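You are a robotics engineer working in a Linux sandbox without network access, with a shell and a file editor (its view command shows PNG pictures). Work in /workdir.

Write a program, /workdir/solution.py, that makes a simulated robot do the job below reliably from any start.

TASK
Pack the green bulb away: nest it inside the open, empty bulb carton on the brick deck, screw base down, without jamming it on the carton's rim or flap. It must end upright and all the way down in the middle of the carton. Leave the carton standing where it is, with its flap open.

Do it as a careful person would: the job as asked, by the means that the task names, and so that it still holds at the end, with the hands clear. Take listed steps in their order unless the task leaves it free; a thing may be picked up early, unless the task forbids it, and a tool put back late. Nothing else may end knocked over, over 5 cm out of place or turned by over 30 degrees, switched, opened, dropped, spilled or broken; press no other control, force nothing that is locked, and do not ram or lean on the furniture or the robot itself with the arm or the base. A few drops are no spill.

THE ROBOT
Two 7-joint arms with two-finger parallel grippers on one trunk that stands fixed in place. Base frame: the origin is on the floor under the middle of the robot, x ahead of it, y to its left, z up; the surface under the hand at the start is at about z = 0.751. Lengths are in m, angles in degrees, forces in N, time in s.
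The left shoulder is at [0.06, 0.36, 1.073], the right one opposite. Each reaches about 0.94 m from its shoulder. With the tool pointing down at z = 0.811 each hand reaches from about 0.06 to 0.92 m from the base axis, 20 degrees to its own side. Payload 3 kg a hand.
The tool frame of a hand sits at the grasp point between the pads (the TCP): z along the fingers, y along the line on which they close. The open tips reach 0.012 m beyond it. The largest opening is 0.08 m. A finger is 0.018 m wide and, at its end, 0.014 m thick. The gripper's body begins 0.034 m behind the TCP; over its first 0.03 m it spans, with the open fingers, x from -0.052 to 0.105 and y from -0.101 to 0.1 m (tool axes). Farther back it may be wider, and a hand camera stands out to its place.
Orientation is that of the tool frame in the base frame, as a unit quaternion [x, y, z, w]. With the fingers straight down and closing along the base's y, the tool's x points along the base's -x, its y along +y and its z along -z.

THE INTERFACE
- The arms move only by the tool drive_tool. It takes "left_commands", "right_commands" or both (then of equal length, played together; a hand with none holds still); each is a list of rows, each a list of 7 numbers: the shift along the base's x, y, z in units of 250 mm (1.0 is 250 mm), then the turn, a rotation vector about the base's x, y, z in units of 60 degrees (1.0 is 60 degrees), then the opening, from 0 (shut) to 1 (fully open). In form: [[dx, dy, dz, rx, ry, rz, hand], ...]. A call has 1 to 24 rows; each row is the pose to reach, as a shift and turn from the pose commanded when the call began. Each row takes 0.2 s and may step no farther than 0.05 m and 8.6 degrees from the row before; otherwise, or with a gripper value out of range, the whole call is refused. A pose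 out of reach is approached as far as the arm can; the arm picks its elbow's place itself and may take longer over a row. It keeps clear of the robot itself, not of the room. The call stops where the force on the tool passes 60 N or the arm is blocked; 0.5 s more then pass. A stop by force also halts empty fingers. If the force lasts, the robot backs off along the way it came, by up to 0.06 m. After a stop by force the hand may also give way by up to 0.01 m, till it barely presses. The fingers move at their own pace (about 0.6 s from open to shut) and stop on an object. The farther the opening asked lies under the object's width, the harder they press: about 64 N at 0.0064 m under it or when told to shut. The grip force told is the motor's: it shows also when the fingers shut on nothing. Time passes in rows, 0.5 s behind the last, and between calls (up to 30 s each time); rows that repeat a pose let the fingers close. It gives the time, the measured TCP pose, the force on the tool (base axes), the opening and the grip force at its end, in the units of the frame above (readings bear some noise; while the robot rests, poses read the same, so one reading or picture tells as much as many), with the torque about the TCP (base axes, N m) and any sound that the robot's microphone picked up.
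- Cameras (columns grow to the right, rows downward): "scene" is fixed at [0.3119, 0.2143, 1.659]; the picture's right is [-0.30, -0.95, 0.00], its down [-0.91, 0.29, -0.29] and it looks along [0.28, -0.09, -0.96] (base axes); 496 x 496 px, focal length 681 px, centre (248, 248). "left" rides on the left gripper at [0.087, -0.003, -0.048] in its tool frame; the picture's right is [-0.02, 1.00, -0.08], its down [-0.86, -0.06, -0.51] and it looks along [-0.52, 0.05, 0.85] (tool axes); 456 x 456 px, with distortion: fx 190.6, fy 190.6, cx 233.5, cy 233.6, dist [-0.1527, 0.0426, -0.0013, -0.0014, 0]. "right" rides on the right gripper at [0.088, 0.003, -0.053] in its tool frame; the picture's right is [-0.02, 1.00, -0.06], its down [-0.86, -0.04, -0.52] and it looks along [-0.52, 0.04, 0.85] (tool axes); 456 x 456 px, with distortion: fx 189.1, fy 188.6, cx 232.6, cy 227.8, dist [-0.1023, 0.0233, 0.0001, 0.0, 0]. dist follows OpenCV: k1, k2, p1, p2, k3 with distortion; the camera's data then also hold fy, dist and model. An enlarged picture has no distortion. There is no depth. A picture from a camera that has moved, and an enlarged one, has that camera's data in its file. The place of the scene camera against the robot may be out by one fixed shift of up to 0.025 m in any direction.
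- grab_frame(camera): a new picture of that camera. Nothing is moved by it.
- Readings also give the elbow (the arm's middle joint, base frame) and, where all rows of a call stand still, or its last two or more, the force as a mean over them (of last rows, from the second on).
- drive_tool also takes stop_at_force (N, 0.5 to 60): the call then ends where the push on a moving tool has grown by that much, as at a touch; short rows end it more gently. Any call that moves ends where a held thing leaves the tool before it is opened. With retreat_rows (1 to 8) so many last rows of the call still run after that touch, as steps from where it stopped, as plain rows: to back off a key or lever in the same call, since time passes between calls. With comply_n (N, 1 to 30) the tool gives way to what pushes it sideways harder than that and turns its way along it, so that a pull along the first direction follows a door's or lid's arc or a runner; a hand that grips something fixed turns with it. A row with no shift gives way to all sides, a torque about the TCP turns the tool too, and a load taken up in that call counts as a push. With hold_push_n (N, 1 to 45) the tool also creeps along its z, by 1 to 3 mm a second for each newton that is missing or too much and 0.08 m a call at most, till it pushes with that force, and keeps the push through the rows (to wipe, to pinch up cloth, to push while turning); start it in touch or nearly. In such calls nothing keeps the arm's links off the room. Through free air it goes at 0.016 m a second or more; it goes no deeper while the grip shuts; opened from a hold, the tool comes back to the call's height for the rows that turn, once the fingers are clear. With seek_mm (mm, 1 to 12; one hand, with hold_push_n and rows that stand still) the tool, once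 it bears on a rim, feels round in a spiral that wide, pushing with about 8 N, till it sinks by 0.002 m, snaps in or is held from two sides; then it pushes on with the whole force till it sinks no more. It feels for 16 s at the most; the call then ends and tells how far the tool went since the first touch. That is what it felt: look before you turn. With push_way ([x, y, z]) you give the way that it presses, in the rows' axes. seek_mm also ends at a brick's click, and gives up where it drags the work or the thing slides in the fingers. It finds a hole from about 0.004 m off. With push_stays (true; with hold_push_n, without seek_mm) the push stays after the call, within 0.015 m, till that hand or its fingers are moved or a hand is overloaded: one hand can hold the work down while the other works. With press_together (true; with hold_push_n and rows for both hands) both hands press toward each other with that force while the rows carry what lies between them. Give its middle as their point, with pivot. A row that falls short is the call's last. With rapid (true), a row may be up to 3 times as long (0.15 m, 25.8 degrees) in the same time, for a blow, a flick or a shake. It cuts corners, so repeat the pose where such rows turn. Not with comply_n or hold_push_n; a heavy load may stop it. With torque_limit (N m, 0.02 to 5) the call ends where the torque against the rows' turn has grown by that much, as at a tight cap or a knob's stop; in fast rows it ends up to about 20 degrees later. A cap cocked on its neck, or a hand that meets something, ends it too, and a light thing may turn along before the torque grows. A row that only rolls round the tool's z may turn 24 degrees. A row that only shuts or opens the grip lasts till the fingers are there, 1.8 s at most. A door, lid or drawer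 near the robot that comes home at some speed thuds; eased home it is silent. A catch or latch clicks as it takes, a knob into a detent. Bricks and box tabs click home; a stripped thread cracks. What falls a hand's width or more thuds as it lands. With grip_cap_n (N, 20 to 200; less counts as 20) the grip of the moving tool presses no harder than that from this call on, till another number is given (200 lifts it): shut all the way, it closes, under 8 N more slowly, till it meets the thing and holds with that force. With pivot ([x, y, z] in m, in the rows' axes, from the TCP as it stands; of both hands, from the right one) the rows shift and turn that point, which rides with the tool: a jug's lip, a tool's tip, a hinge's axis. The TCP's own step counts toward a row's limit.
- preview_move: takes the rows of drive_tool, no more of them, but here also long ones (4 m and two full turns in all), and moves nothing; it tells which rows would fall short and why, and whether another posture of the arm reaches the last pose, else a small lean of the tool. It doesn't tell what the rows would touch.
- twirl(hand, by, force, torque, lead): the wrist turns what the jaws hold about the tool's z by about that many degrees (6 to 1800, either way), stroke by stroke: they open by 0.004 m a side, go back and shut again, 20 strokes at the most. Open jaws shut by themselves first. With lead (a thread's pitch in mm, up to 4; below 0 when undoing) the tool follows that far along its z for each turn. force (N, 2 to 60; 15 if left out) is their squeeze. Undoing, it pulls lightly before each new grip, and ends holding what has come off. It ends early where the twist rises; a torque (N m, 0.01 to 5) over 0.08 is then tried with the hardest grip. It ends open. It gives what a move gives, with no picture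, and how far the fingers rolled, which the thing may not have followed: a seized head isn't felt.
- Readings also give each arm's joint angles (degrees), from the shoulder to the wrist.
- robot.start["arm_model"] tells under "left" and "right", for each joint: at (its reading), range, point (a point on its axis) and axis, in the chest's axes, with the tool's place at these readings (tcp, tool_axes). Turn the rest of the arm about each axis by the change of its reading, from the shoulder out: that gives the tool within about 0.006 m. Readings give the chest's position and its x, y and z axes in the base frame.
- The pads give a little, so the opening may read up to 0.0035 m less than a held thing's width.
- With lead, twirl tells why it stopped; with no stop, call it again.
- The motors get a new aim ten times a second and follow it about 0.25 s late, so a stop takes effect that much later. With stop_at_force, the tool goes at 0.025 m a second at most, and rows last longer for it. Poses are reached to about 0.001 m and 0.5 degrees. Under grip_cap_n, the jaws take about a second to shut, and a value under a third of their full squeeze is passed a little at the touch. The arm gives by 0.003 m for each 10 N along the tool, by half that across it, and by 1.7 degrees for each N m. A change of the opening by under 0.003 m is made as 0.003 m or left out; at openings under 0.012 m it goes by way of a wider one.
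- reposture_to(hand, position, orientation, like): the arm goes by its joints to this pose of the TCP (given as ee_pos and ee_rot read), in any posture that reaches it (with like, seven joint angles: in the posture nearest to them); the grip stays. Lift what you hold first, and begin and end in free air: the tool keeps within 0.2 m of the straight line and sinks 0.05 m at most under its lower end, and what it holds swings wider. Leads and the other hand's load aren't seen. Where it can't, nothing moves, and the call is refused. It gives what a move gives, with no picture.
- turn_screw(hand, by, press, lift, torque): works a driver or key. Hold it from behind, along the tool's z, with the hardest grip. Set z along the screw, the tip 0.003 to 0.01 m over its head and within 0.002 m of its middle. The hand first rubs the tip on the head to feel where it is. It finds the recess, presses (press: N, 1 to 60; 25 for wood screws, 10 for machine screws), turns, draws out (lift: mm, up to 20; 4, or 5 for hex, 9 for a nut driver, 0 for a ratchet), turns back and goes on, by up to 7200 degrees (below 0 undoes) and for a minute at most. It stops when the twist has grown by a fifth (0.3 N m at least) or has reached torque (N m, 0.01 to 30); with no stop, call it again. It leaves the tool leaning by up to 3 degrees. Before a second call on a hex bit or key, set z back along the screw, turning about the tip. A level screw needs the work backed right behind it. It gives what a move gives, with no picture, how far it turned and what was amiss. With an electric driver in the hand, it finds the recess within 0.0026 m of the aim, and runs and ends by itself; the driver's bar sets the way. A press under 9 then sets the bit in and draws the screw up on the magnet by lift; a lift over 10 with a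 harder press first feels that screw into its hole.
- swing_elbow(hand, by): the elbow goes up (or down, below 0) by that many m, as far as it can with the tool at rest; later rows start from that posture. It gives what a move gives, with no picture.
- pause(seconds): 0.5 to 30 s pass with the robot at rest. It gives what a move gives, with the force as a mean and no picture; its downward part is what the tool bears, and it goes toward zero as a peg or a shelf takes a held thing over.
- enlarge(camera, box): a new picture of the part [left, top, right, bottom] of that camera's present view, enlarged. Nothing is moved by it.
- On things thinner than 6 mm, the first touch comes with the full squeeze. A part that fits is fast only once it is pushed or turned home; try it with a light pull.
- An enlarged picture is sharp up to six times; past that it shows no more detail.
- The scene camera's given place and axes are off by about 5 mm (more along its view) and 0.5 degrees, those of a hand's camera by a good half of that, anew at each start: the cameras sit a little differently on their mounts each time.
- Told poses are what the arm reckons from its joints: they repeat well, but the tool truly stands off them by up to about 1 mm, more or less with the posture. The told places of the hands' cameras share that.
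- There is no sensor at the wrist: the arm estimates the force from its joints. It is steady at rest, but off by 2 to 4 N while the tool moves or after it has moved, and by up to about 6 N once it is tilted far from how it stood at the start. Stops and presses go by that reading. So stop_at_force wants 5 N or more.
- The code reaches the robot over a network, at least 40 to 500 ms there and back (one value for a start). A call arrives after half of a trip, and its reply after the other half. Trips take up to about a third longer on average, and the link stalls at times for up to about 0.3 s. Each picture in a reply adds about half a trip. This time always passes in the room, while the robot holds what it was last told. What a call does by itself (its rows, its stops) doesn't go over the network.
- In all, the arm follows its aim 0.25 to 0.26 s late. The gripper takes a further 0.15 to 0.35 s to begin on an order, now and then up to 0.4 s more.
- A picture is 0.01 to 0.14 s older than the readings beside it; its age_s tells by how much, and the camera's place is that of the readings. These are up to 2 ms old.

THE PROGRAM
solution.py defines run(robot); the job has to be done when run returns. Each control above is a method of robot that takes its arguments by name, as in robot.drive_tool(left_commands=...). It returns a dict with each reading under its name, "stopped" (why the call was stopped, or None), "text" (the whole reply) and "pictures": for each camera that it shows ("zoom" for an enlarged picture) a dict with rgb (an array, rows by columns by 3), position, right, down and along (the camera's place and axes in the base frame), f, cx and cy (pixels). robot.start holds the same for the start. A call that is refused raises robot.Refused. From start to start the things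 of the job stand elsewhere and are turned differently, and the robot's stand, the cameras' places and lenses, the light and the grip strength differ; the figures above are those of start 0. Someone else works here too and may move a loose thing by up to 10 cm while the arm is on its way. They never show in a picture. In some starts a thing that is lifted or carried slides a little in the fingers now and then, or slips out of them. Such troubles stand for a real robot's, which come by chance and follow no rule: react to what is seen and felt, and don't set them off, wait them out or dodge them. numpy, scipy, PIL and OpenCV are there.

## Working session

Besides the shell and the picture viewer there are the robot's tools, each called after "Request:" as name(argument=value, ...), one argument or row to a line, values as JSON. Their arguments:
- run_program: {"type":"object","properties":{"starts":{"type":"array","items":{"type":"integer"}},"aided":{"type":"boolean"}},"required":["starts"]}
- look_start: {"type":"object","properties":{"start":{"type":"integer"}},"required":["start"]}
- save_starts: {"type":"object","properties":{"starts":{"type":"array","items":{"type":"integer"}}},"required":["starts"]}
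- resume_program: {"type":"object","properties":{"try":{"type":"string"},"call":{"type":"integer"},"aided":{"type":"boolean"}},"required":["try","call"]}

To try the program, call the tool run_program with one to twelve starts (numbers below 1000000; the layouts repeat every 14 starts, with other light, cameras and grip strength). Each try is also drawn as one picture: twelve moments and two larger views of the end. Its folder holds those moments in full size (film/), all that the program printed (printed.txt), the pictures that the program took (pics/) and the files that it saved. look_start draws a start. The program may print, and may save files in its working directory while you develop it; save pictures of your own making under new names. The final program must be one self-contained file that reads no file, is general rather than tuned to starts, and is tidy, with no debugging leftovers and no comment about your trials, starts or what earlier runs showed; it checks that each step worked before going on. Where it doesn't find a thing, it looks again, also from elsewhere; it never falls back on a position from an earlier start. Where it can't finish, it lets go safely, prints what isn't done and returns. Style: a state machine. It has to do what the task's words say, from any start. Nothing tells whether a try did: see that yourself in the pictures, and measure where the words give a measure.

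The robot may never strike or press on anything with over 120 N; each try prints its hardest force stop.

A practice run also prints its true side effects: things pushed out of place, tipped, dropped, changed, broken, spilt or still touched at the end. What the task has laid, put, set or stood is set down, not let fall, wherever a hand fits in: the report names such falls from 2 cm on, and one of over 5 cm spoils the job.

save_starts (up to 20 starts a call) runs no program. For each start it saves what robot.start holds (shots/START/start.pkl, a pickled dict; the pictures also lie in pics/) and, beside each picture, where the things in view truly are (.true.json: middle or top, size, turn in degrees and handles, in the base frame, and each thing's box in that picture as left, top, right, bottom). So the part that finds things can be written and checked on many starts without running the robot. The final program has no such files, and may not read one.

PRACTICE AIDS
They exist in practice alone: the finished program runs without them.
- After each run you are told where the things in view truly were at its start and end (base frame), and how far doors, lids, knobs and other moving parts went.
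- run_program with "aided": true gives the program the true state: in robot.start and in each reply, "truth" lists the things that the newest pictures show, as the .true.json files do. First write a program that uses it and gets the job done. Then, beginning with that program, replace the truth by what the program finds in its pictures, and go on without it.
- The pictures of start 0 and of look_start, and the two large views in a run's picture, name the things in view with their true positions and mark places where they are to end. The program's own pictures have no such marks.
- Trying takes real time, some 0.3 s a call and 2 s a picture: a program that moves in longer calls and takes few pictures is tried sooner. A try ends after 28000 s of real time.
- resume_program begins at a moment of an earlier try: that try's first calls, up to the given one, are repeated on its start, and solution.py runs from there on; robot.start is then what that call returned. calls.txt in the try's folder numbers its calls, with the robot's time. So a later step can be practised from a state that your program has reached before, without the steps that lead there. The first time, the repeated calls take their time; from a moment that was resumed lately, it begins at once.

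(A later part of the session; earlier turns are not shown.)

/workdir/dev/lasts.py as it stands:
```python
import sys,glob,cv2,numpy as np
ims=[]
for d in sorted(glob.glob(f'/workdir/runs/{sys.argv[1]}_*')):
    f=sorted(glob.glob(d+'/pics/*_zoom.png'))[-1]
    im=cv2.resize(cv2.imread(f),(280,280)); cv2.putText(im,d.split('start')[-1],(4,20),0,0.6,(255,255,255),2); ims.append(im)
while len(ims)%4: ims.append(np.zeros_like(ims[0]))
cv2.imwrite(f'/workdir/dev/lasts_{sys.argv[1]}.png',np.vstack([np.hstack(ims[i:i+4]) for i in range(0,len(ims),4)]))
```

View /workdir/dev/lasts_014.png

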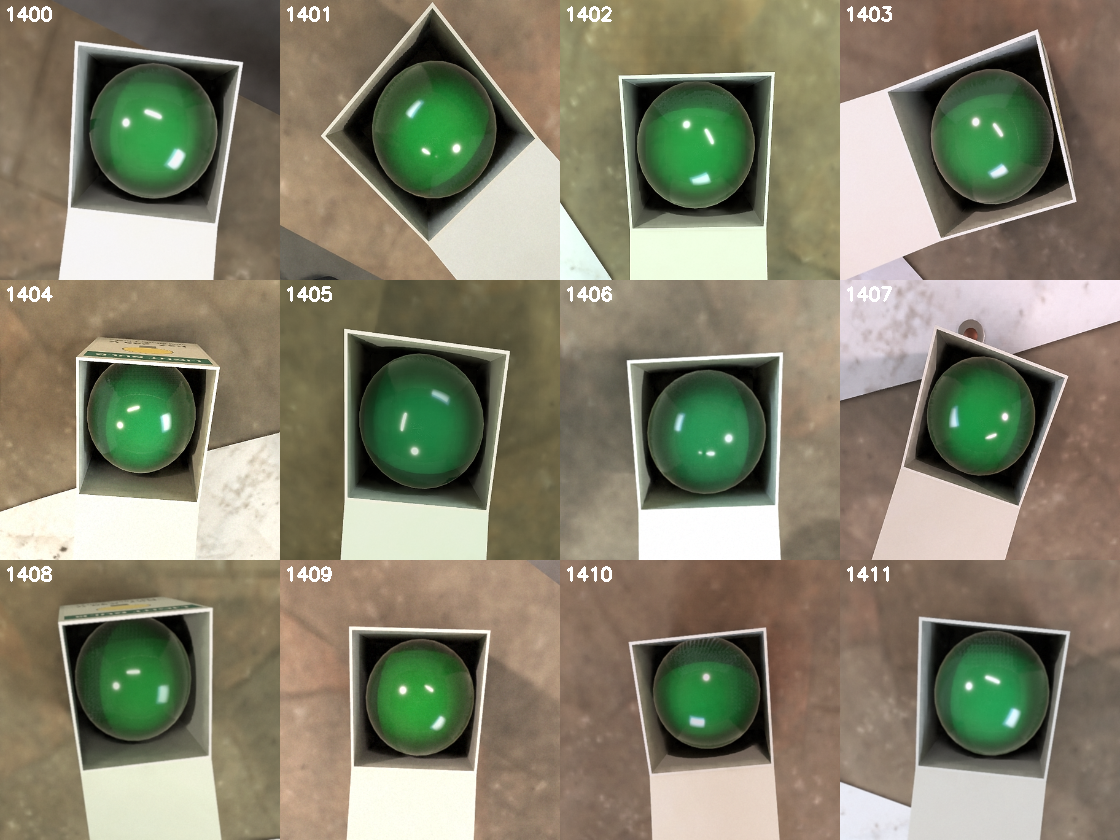

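Request:
run_program(
  starts=[1412,1413,52817,83466,127391,264058,318745,471902,590333,648120,777781,905214],
)

```text
start 1412: the program ran to its end; ended at 108 s after 62 calls; force stops 0; side effects: none; picture: runs/015_start1412/film.png
truly, at the start (base frame, m): green bulb middle [0.773, -0.175, 0.809], turned 80.0 degrees; light bulb box middle [0.655, 0.064, 0.813], turned -59.0 degrees; bulb box lid middle [0.712, 0.098, 0.888], turned to 150.0 degrees (shut 0.0, open 150.0); red bulb middle [0.675, -0.36, 0.809], turned -93.0 degrees; test clamp lid middle [0.695, 0.534, 0.794], turned to -0.0 degrees (shut 0.0, open 100.0)
truly, at the end (base frame, m): green bulb middle [0.656, 0.064, 0.811], turned 77.0 degrees; light bulb box middle [0.655, 0.064, 0.813], turned -59.0 degrees; bulb box lid middle [0.712, 0.098, 0.888], turned to 150.0 degrees (shut 0.0, open 150.0); taped-off cord end middle [0.958, -0.016, 0.76], turned 98.0 degrees; blackened bulb middle [0.705, 0.652, 0.847], turned -93.0 degrees; test clamp lid middle [0.695, 0.534, 0.794], turned to -0.0 degrees (shut 0.0, open 100.0)
truly, parts that move: bulb box lid turns from 0 (shut) to 150 (open) degrees: 150 at the start, 150 to 150 on the way, 150 at the end; test clamp lid turns from 0 (shut) to 100 (open) degrees: -0 at the start, -0 to -0 on the way, -0 at the end
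Done: the green bulb is down in the middle of the carton.

start 1413: the program ran to its end; ended at 104 s after 62 calls; force stops 0; side effects: none; picture: runs/015_start1413/film.png
truly, at the start (base frame, m): green bulb middle [0.666, -0.336, 0.756], turned 77.0 degrees; light bulb box middle [0.714, -0.099, 0.76], turned -111.0 degrees; red bulb middle [0.629, -0.482, 0.756], turned -96.0 degrees; bulb box lid middle [0.768, -0.12, 0.829], turned to 150.0 degrees (shut 0.0, open 150.0)
truly, at the end (base frame, m): green bulb middle [0.713, -0.098, 0.758], turned 72.0 degrees; light bulb box middle [0.714, -0.099, 0.76], turned -111.0 degrees; bulb box lid middle [0.768, -0.12, 0.829], turned to 150.0 degrees (shut 0.0, open 150.0); taped-off cord end middle [0.924, -0.163, 0.711], turned -118.0 degrees; long red wire middle [1.029, -0.14, 0.718]; thin blue wire middle [1.054, -0.082, 0.716]; blackened bulb middle [0.718, 0.429, 0.792], turned -96.0 degrees; bright blue wire middle [1.069, -0.08, 0.717]; breaker switch middle [0.729, 0.586, 0.773], turned to -28.0 degrees (shut -28.0, open 28.0); short blue wire middle [1.077, -0.101, 0.721]; pale red wire middle [1.079, -0.097, 0.715]; looped blue wire middle [1.083, -0.141, 0.71]; taped brown cord middle [1.071, -0.244, 0.712]; looped red wire middle [1.114, -0.112, 0.722]; red bulb middle [0.629, -0.482, 0.756], turned -96.0 degrees; ribbed cream lamp holder middle [1.122, -0.089, 0.725], turned 157.0 degrees
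truly, parts that move: bulb box lid turns from 0 (shut) to 150 (open) degrees: 150 at the start, 150 to 150 on the way, 150 at the end; breaker switch turns from -28 (shut) to 28 (open) degrees: -28 at the start, -28 to -28 on the way, -28 at the end; test clamp lid turns from 0 (shut) to 100 (open) degrees: -0 at the start, -0 to -0 on the way, -0 at the end
Done: the green bulb is down in the middle of the carton.

start 52817: the program ran to its end; ended at 92 s after 63 calls; force stops 0; side effects: none; picture: runs/015_start52817/film.png
truly, at the start (base frame, m): green bulb middle [0.662, 0.017, 0.729], turned 85.0 degrees; light bulb box middle [0.638, -0.188, 0.733], turned -61.0 degrees; bulb box lid middle [0.689, -0.16, 0.798], turned to 150.0 degrees (shut 0.0, open 150.0); red bulb middle [0.665, -0.382, 0.729], turned -90.0 degrees; test clamp lid middle [0.651, 0.448, 0.716], turned to -0.0 degrees (shut 0.0, open 100.0); blackened bulb middle [0.655, 0.55, 0.763], turned -90.0 degrees
truly, at the end (base frame, m): green bulb middle [0.64, -0.189, 0.731], turned 74.0 degrees; light bulb box middle [0.638, -0.188, 0.733], turned -61.0 degrees; bulb box lid middle [0.689, -0.16, 0.798], turned to 150.0 degrees (shut 0.0, open 150.0); red bulb middle [0.665, -0.382, 0.729], turned -90.0 degrees; test clamp lid middle [0.651, 0.448, 0.716], turned to -0.0 degrees (shut 0.0, open 100.0); white banner offcut middle [0.975, -0.379, 0.683], its own corners [[0.816, -0.106, 0.683], [1.041, -0.669, 0.683], [1.091, -0.65, 0.683], [0.987, -0.177, 0.685]], 100% lying open
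truly, parts that move: bulb box lid turns from 0 (shut) to 150 (open) degrees: 150 at the start, 150 to 150 on the way, 150 at the end; test clamp lid turns from 0 (shut) to 100 (open) degrees: -0 at the start, -0 to -0 on the way, -0 at the end
Done: the green bulb is down in the middle of the carton.

start 83466: the program ran to its end; ended at 93 s after 63 calls; force stops 0; side effects: none; picture: runs/015_start83466/film.png
truly, at the start (base frame, m): green bulb middle [0.773, -0.176, 0.809], turned 80.0 degrees; light bulb box middle [0.655, 0.064, 0.813], turned -59.0 degrees; bulb box lid middle [0.712, 0.098, 0.888], turned to 150.0 degrees (shut 0.0, open 150.0); red bulb middle [0.674, -0.36, 0.809], turned -93.0 degrees
truly, at the end (base frame, m): green bulb middle [0.655, 0.064, 0.811], turned 77.0 degrees; light bulb box middle [0.655, 0.064, 0.813], turned -59.0 degrees; bulb box lid middle [0.712, 0.098, 0.888], turned to 150.0 degrees (shut 0.0, open 150.0); taped-off cord end middle [0.958, -0.016, 0.76], turned 98.0 degrees; blackened bulb middle [0.705, 0.652, 0.847], turned -93.0 degrees; test clamp lid middle [0.695, 0.534, 0.794], turned to -0.0 degrees (shut 0.0, open 100.0)
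truly, parts that move: bulb box lid turns from 0 (shut) to 150 (open) degrees: 150 at the start, 150 to 150 on the way, 150 at the end; test clamp lid turns from 0 (shut) to 100 (open) degrees: -0 at the start, -0 to -0 on the way, -0 at the end
Done: the green bulb is down in the middle of the carton.

start 127391: the program ran to its end; ended at 89 s after 62 calls; force stops 0; side effects: none; picture: runs/015_start127391/film.png
truly, at the start (base frame, m): green bulb middle [0.571, -0.112, 0.797], turned -173.0 degrees; light bulb box middle [0.682, -0.039, 0.801], turned -163.0 degrees; bulb box lid middle [0.702, -0.102, 0.874], turned to 150.0 degrees (shut 0.0, open 150.0); red bulb middle [0.699, -0.269, 0.797], turned -85.0 degrees
truly, at the end (base frame, m): green bulb middle [0.682, -0.04, 0.799], turned 114.0 degrees; light bulb box middle [0.682, -0.039, 0.801], turned -163.0 degrees; bulb box lid middle [0.702, -0.102, 0.874], turned to 150.0 degrees (shut 0.0, open 150.0); red bulb middle [0.699, -0.269, 0.797], turned -85.0 degrees; blackened bulb middle [0.598, 0.672, 0.834], turned -85.0 degrees; test clamp lid middle [0.604, 0.555, 0.782], turned to -0.0 degrees (shut 0.0, open 100.0); taped-off cord end middle [0.938, 0.048, 0.749], turned 138.0 degrees
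truly, parts that move: bulb box lid turns from 0 (shut) to 150 (open) degrees: 150 at the start, 150 to 150 on the way, 150 at the end; test clamp lid turns from 0 (shut) to 100 (open) degrees: -0 at the start, -0 to -0 on the way, -0 at the end
Done: the green bulb is down in the middle of the carton.

start 264058: the program ran to its end; ended at 99 s after 63 calls; force stops 0; side effects: none; picture: runs/015_start264058/film.png
truly, at the start (base frame, m): green bulb middle [0.58, -0.178, 0.77], turned -12.0 degrees; light bulb box middle [0.741, 0.151, 0.774], turned -106.0 degrees; red bulb middle [0.639, -0.39, 0.77], turned -89.0 degrees; bulb box lid middle [0.796, 0.135, 0.844], turned to 150.0 degrees (shut 0.0, open 150.0); test clamp lid middle [0.608, 0.431, 0.756], turned to -0.0 degrees (shut 0.0, open 100.0); blackened bulb middle [0.61, 0.533, 0.806], turned -89.0 degrees
truly, at the end (base frame, m): green bulb middle [0.742, 0.152, 0.772], turned -12.0 degrees; light bulb box middle [0.741, 0.151, 0.774], turned -106.0 degrees; bulb box lid middle [0.796, 0.135, 0.844], turned to 150.0 degrees (shut 0.0, open 150.0); thin blue wire middle [1.01, 0.069, 0.729]; long red wire middle [0.992, 0.008, 0.732]; bright blue wire middle [1.024, 0.072, 0.73]; red bulb middle [0.639, -0.39, 0.77], turned -89.0 degrees; short blue wire middle [1.035, 0.053, 0.734]; pale red wire middle [1.036, 0.057, 0.728]; white lamp holder middle [1.086, 0.212, 0.747], turned -90.0 degrees; ribbed cream lamp holder middle [1.078, 0.07, 0.738], turned 165.0 degrees; looped blue wire middle [1.048, 0.015, 0.723]; looped red wire middle [1.073, 0.047, 0.735]; long blue wire middle [1.097, 0.085, 0.726]; yellow lighter middle [1.111, 0.165, 0.726], turned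 -164.0 degrees; taped brown cord middle [1.044, -0.084, 0.726]
truly, parts that move: bulb box lid turns from 0 (shut) to 150 (open) degrees: 150 at the start, 150 to 150 on the way, 150 at the end; test clamp lid turns from 0 (shut) to 100 (open) degrees: -0 at the start, -0 to -0 on the way, -0 at the end; breaker switch turns from -28 (shut) to 28 (open) degrees: -28 at the start, -28 to -28 on the way, -28 at the end; lighter key slides from 0 (shut) to 4 (open) mm: -0 at the start, -0 to -0 on the way, -0 at the end
Done: the green bulb is down in the middle of the carton.

start 318745: the program ran to its end; ended at 118 s after 64 calls; force stops 0; side effects: none; picture: runs/015_start318745/film.png
truly, at the start (base frame, m): green bulb middle [0.563, -0.247, 0.693], turned 34.0 degrees; light bulb box middle [0.787, 0.139, 0.696], turned 53.0 degrees; bulb box lid middle [0.741, 0.175, 0.76], turned to 150.0 degrees (shut 0.0, open 150.0); red bulb middle [0.601, -0.397, 0.693], turned -96.0 degrees; test clamp lid middle [0.675, 0.416, 0.679], turned to -0.0 degrees (shut 0.0, open 100.0)
truly, at the end (base frame, m): green bulb middle [0.789, 0.137, 0.694], turned 22.0 degrees; light bulb box middle [0.788, 0.138, 0.696], turned 52.0 degrees; bulb box lid middle [0.742, 0.174, 0.76], turned to 150.0 degrees (shut 0.0, open 150.0); red bulb middle [0.601, -0.397, 0.693], turned -96.0 degrees; taped-off cord end middle [0.9, -0.08, 0.651], turned -129.0 degrees; thin blue wire middle [1.032, -0.001, 0.655]; long red wire middle [1.007, -0.06, 0.658]; red holder tail middle [0.566, -0.796, 0.652]; bright blue wire middle [1.046, 0.0, 0.657]; short blue wire middle [1.054, -0.021, 0.66]
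truly, parts that move: bulb box lid turns from 0 (shut) to 150 (open) degrees: 150 at the start, 150 to 150 on the way, 150 at the end; test clamp lid turns from 0 (shut) to 100 (open) degrees: -0 at the start, -0 to -0 on the way, -0 at the end; breaker switch turns from -28 (shut) to 28 (open) degrees: -28 at the start, -28 to -28 on the way, -28 at the end; lighter key slides from 0 (shut) to 4 (open) mm: -0 at the start, -0 to -0 on the way, -0 at the end
Done: the green bulb is down in the middle of the carton.

start 471902: the program ran to its end; ended at 97 s after 63 calls; force stops 0; side effects: none; picture: runs/015_start471902/film.png
truly, at the start (base frame, m): green bulb middle [0.58, -0.178, 0.77], turned -12.0 degrees; light bulb box middle [0.741, 0.151, 0.774], turned -106.0 degrees; red bulb middle [0.639, -0.39, 0.77], turned -89.0 degrees; bulb box lid middle [0.796, 0.135, 0.844], turned to 150.0 degrees (shut 0.0, open 150.0)
truly, at the end (base frame, m): green bulb middle [0.741, 0.149, 0.772], turned -8.0 degrees; light bulb box middle [0.741, 0.151, 0.774], turned -106.0 degrees; bulb box lid middle [0.796, 0.135, 0.844], turned to 150.0 degrees (shut 0.0, open 150.0); taped-off cord end middle [0.878, -0.038, 0.726], turned -117.0 degrees; thin blue wire middle [1.01, 0.069, 0.729]; long red wire middle [0.992, 0.008, 0.732]; bright blue wire middle [1.024, 0.072, 0.73]; short blue wire middle [1.035, 0.053, 0.734]; pale red wire middle [1.036, 0.057, 0.728]; white lamp holder middle [1.086, 0.212, 0.747], turned -90.0 degrees; ribbed cream lamp holder middle [1.078, 0.07, 0.738], turned 165.0 degrees; looped blue wire middle [1.048, 0.015, 0.723]; looped red wire middle [1.073, 0.047, 0.735]; test clamp lid middle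 [0.608, 0.431, 0.756], turned to -0.0 degrees (shut 0.0, open 100.0); long blue wire middle [1.097, 0.085, 0.726]; red bulb middle [0.639, -0.39, 0.77], turned -89.0 degrees
truly, parts that move: bulb box lid turns from 0 (shut) to 150 (open) degrees: 150 at the start, 150 to 150 on the way, 150 at the end; breaker switch turns from -28 (shut) to 28 (open) degrees: -28 at the start, -28 to -28 on the way, -28 at the end; test clamp lid turns from 0 (shut) to 100 (open) degrees: -0 at the start, -0 to -0 on the way, -0 at the end; lighter key slides from 0 (shut) to 4 (open) mm: -0 at the start, -0 to -0 on the way, -0 at the end
Done: the green bulb is down in the middle of the carton.

start 590333: the program ran to its end; ended at 104 s after 63 calls; force stops 0; side effects: none; picture: runs/015_start590333/film.png
truly, at the start (base frame, m): green bulb middle [0.662, 0.017, 0.729], turned 85.0 degrees; light bulb box middle [0.638, -0.188, 0.733], turned -61.0 degrees; red bulb middle [0.665, -0.382, 0.729], turned -90.0 degrees; bulb box lid middle [0.689, -0.16, 0.798], turned to 150.0 degrees (shut 0.0, open 150.0)
truly, at the end (base frame, m): green bulb middle [0.641, -0.187, 0.731], turned 78.0 degrees; light bulb box middle [0.64, -0.189, 0.733], turned -61.0 degrees; bulb box lid middle [0.69, -0.161, 0.798], turned to 150.0 degrees (shut 0.0, open 150.0); red bulb middle [0.665, -0.382, 0.729], turned -90.0 degrees; taped-off cord end middle [0.922, -0.019, 0.687], turned -91.0 degrees; test clamp lid middle [0.651, 0.448, 0.716], turned to -0.0 degrees (shut 0.0, open 100.0); white banner offcut middle [0.975, -0.379, 0.683], its own corners [[0.816, -0.106, 0.683], [1.041, -0.669, 0.683], [1.091, -0.65, 0.683], [0.986, -0.177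, 0.685]], 100% lying open
truly, parts that move: bulb box lid turns from 0 (shut) to 150 (open) degrees: 150 at the start, 150 to 150 on the way, 150 at the end; test clamp lid turns from 0 (shut) to 100 (open) degrees: -0 at the start, -0 to -0 on the way, -0 at the end
Done: the green bulb is down in the middle of the carton.

start 648120: the program ran to its end; ended at 94 s after 63 calls; force stops 0; side effects: none; picture: runs/015_start648120/film.png
truly, at the start (base frame, m): green bulb middle [0.58, -0.178, 0.77], turned -12.0 degrees; light bulb box middle [0.741, 0.151, 0.774], turned -106.0 degrees; red bulb middle [0.639, -0.39, 0.77], turned -89.0 degrees; bulb box lid middle [0.796, 0.135, 0.844], turned to 150.0 degrees (shut 0.0, open 150.0); test clamp lid middle [0.608, 0.431, 0.756], turned to -0.0 degrees (shut 0.0, open 100.0); blackened bulb middle [0.61, 0.533, 0.806], turned -89.0 degrees
truly, at the end (base frame, m): green bulb middle [0.742, 0.152, 0.772], turned -11.0 degrees; light bulb box middle [0.741, 0.151, 0.774], turned -106.0 degrees; bulb box lid middle [0.796, 0.135, 0.844], turned to 150.0 degrees (shut 0.0, open 150.0); taped-off cord end middle [0.877, -0.04, 0.726], turned -115.0 degrees; thin blue wire middle [1.01, 0.069, 0.729]; long red wire middle [0.992, 0.008, 0.732]; bright blue wire middle [1.024, 0.072, 0.73]; short blue wire middle [1.035, 0.053, 0.734]; red bulb middle [0.639, -0.39, 0.77], turned -89.0 degrees; pale red wire middle [1.036, 0.057, 0.728]; white lamp holder middle [1.086, 0.212, 0.747], turned -90.0 degrees; ribbed cream lamp holder middle [1.078, 0.07, 0.738], turned 165.0 degrees; looped blue wire middle [1.048, 0.015, 0.723]; looped red wire middle [1.073, 0.047, 0.735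]; test clamp lid middle [0.608, 0.431, 0.756], turned to -0.0 degrees (shut 0.0, open 100.0); long blue wire middle [1.097, 0.085, 0.726]
truly, parts that move: bulb box lid turns from 0 (shut) to 150 (open) degrees: 150 at the start, 150 to 150 on the way, 150 at the end; test clamp lid turns from 0 (shut) to 100 (open) degrees: -0 at the start, -0 to -0 on the way, -0 at the end; breaker switch turns from -28 (shut) to 28 (open) degrees: -28 at the start, -28 to -28 on the way, -28 at the end; lighter key slides from 0 (shut) to 4 (open) mm: -0 at the start, -0 to -0 on the way, -0 at the end
Done: the green bulb is down in the middle of the carton.

start 777781: the program ran to its end; ended at 94 s after 62 calls; force stops 0; side effects: none; picture: runs/015_start777781/film.png
truly, at the start (base frame, m): green bulb middle [0.678, 0.1, 0.757], turned -1.0 degrees; light bulb box middle [0.728, 0.205, 0.76], turned -73.0 degrees; red bulb middle [0.659, -0.093, 0.757], turned -91.0 degrees; test clamp lid middle [0.653, 0.486, 0.742], turned to -0.0 degrees (shut 0.0, open 100.0); blackened bulb middle [0.659, 0.593, 0.791], turned -91.0 degrees; bulb box lid middle [0.786, 0.222, 0.829], turned to 150.0 degrees (shut 0.0, open 150.0)
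truly, at the end (base frame, m): green bulb middle [0.729, 0.204, 0.759], turned -29.0 degrees; light bulb box middle [0.728, 0.205, 0.76], turned -73.0 degrees; bulb box lid middle [0.786, 0.222, 0.829], turned to 150.0 degrees (shut 0.0, open 150.0); test clamp lid middle [0.653, 0.486, 0.742], turned to -0.0 degrees (shut 0.0, open 100.0); taped-off cord end middle [0.904, -0.031, 0.712], turned 34.0 degrees; red bulb middle [0.659, -0.093, 0.757], turned -91.0 degrees; thin blue wire middle [1.059, 0.091, 0.717]; bright blue wire middle [1.073, 0.094, 0.718]; long red wire middle [1.043, 0.027, 0.72]; short blue wire middle [1.084, 0.071, 0.722]; pale red wire middle [1.086, 0.078, 0.716]; white lamp holder middle [1.145, 0.238, 0.734], turned -92.0 degrees; black sign panel offcut middle [0.977, 0.542, 0.709], turned -91.0 degrees
truly, parts that move: test clamp lid turns from 0 (shut) to 100 (open) degrees: -0 at the start, -0 to -0 on the way, -0 at the end; bulb box lid turns from 0 (shut) to 150 (open) degrees: 150 at the start, 150 to 150 on the way, 150 at the end; lighter key slides from 0 (shut) to 4 (open) mm: -0 at the start, -0 to -0 on the way, -0 at the end
Done: the green bulb is down in the middle of the carton.

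start 905214: the program ran to its end; ended at 99 s after 62 calls; force stops 0; side effects: none; picture: runs/015_start905214/film.png
truly, at the start (base frame, m): green bulb middle [0.628, 0.079, 0.822], turned -76.0 degrees; light bulb box middle [0.7, 0.253, 0.826], turned -19.0 degrees; bulb box lid middle [0.721, 0.314, 0.9], turned to 150.0 degrees (shut 0.0, open 150.0); red bulb middle [0.677, -0.206, 0.822], turned -84.0 degrees; test clamp lid middle [0.567, 0.61, 0.807], turned to -0.0 degrees (shut 0.0, open 100.0); blackened bulb middle [0.559, 0.725, 0.86], turned -84.0 degrees
truly, at the end (base frame, m): green bulb middle [0.701, 0.253, 0.824], turned -20.0 degrees; light bulb box middle [0.7, 0.253, 0.826], turned -19.0 degrees; bulb box lid middle [0.721, 0.314, 0.9], turned to 150.0 degrees (shut 0.0, open 150.0); taped-off cord end middle [0.929, 0.123, 0.774], turned -115.0 degrees; test clamp lid middle [0.567, 0.61, 0.807], turned to -0.0 degrees (shut 0.0, open 100.0); thin blue wire middle [1.056, 0.245, 0.778]; long red wire middle [1.046, 0.173, 0.782]; bright blue wire middle [1.078, 0.25, 0.78]
truly, parts that move: bulb box lid turns from 0 (shut) to 150 (open) degrees: 150 at the start, 150 to 150 on the way, 150 at the end; test clamp lid turns from 0 (shut) to 100 (open) degrees: -0 at the start, -0 to -0 on the way, -0 at the end
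Done: the green bulb is down in the middle of the carton.
```

```bash
cd /workdir; python3 dev/lasts.py 015; cmp solution.py dev/sol.py && echo "solution.py is the clean build"; sed -n '1,3p;66,80p' runs/015_start318745/calls.txt | cut -c1-220; echo; grep -il "thud\|crash\|heard\|blocked" runs/01[45]_*/calls.txt runs/01[45]_*/printed.txt | wc -l; cat runs/01[45]_*/printed.txt | sort | uniq -c
```

```text
solution.py is the clean build
1 0.2 s grab_frame
2 0.9 s grab_frame
3 1.5 s grab_frame

0
     24 Done: the green bulb is down in the middle of the carton.
```

View /workdir/dev/lasts_015.png

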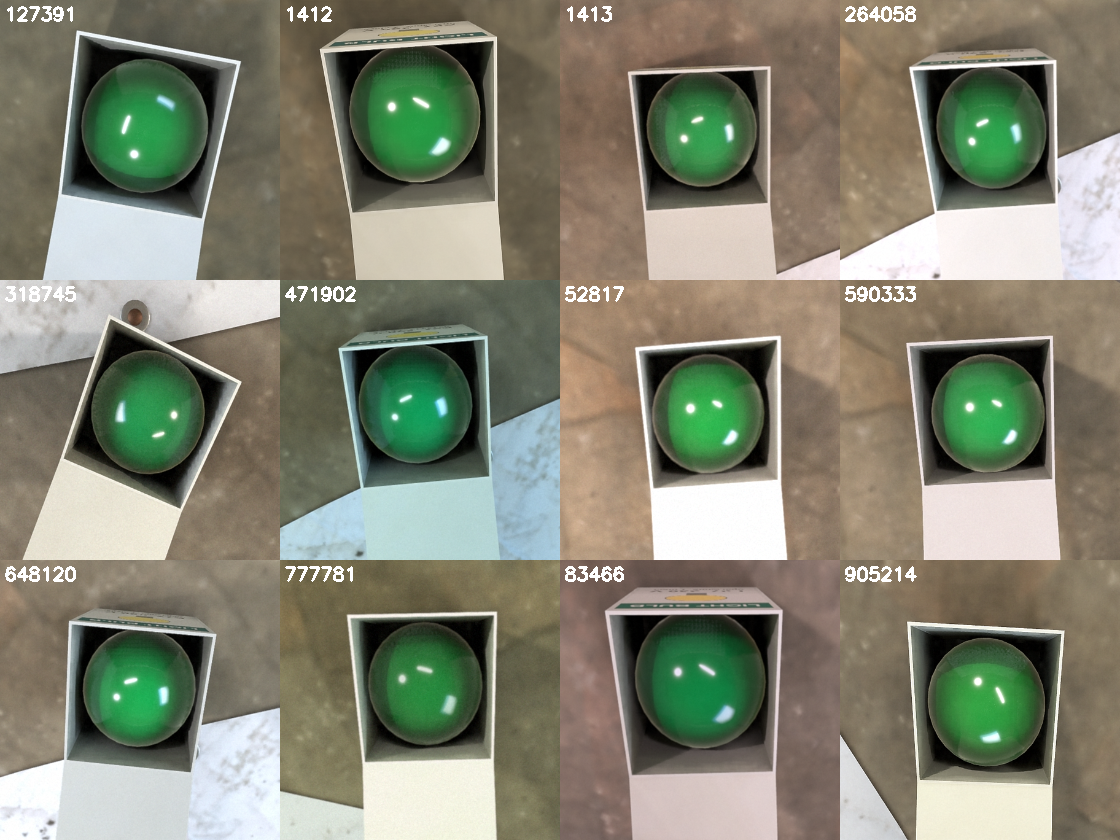

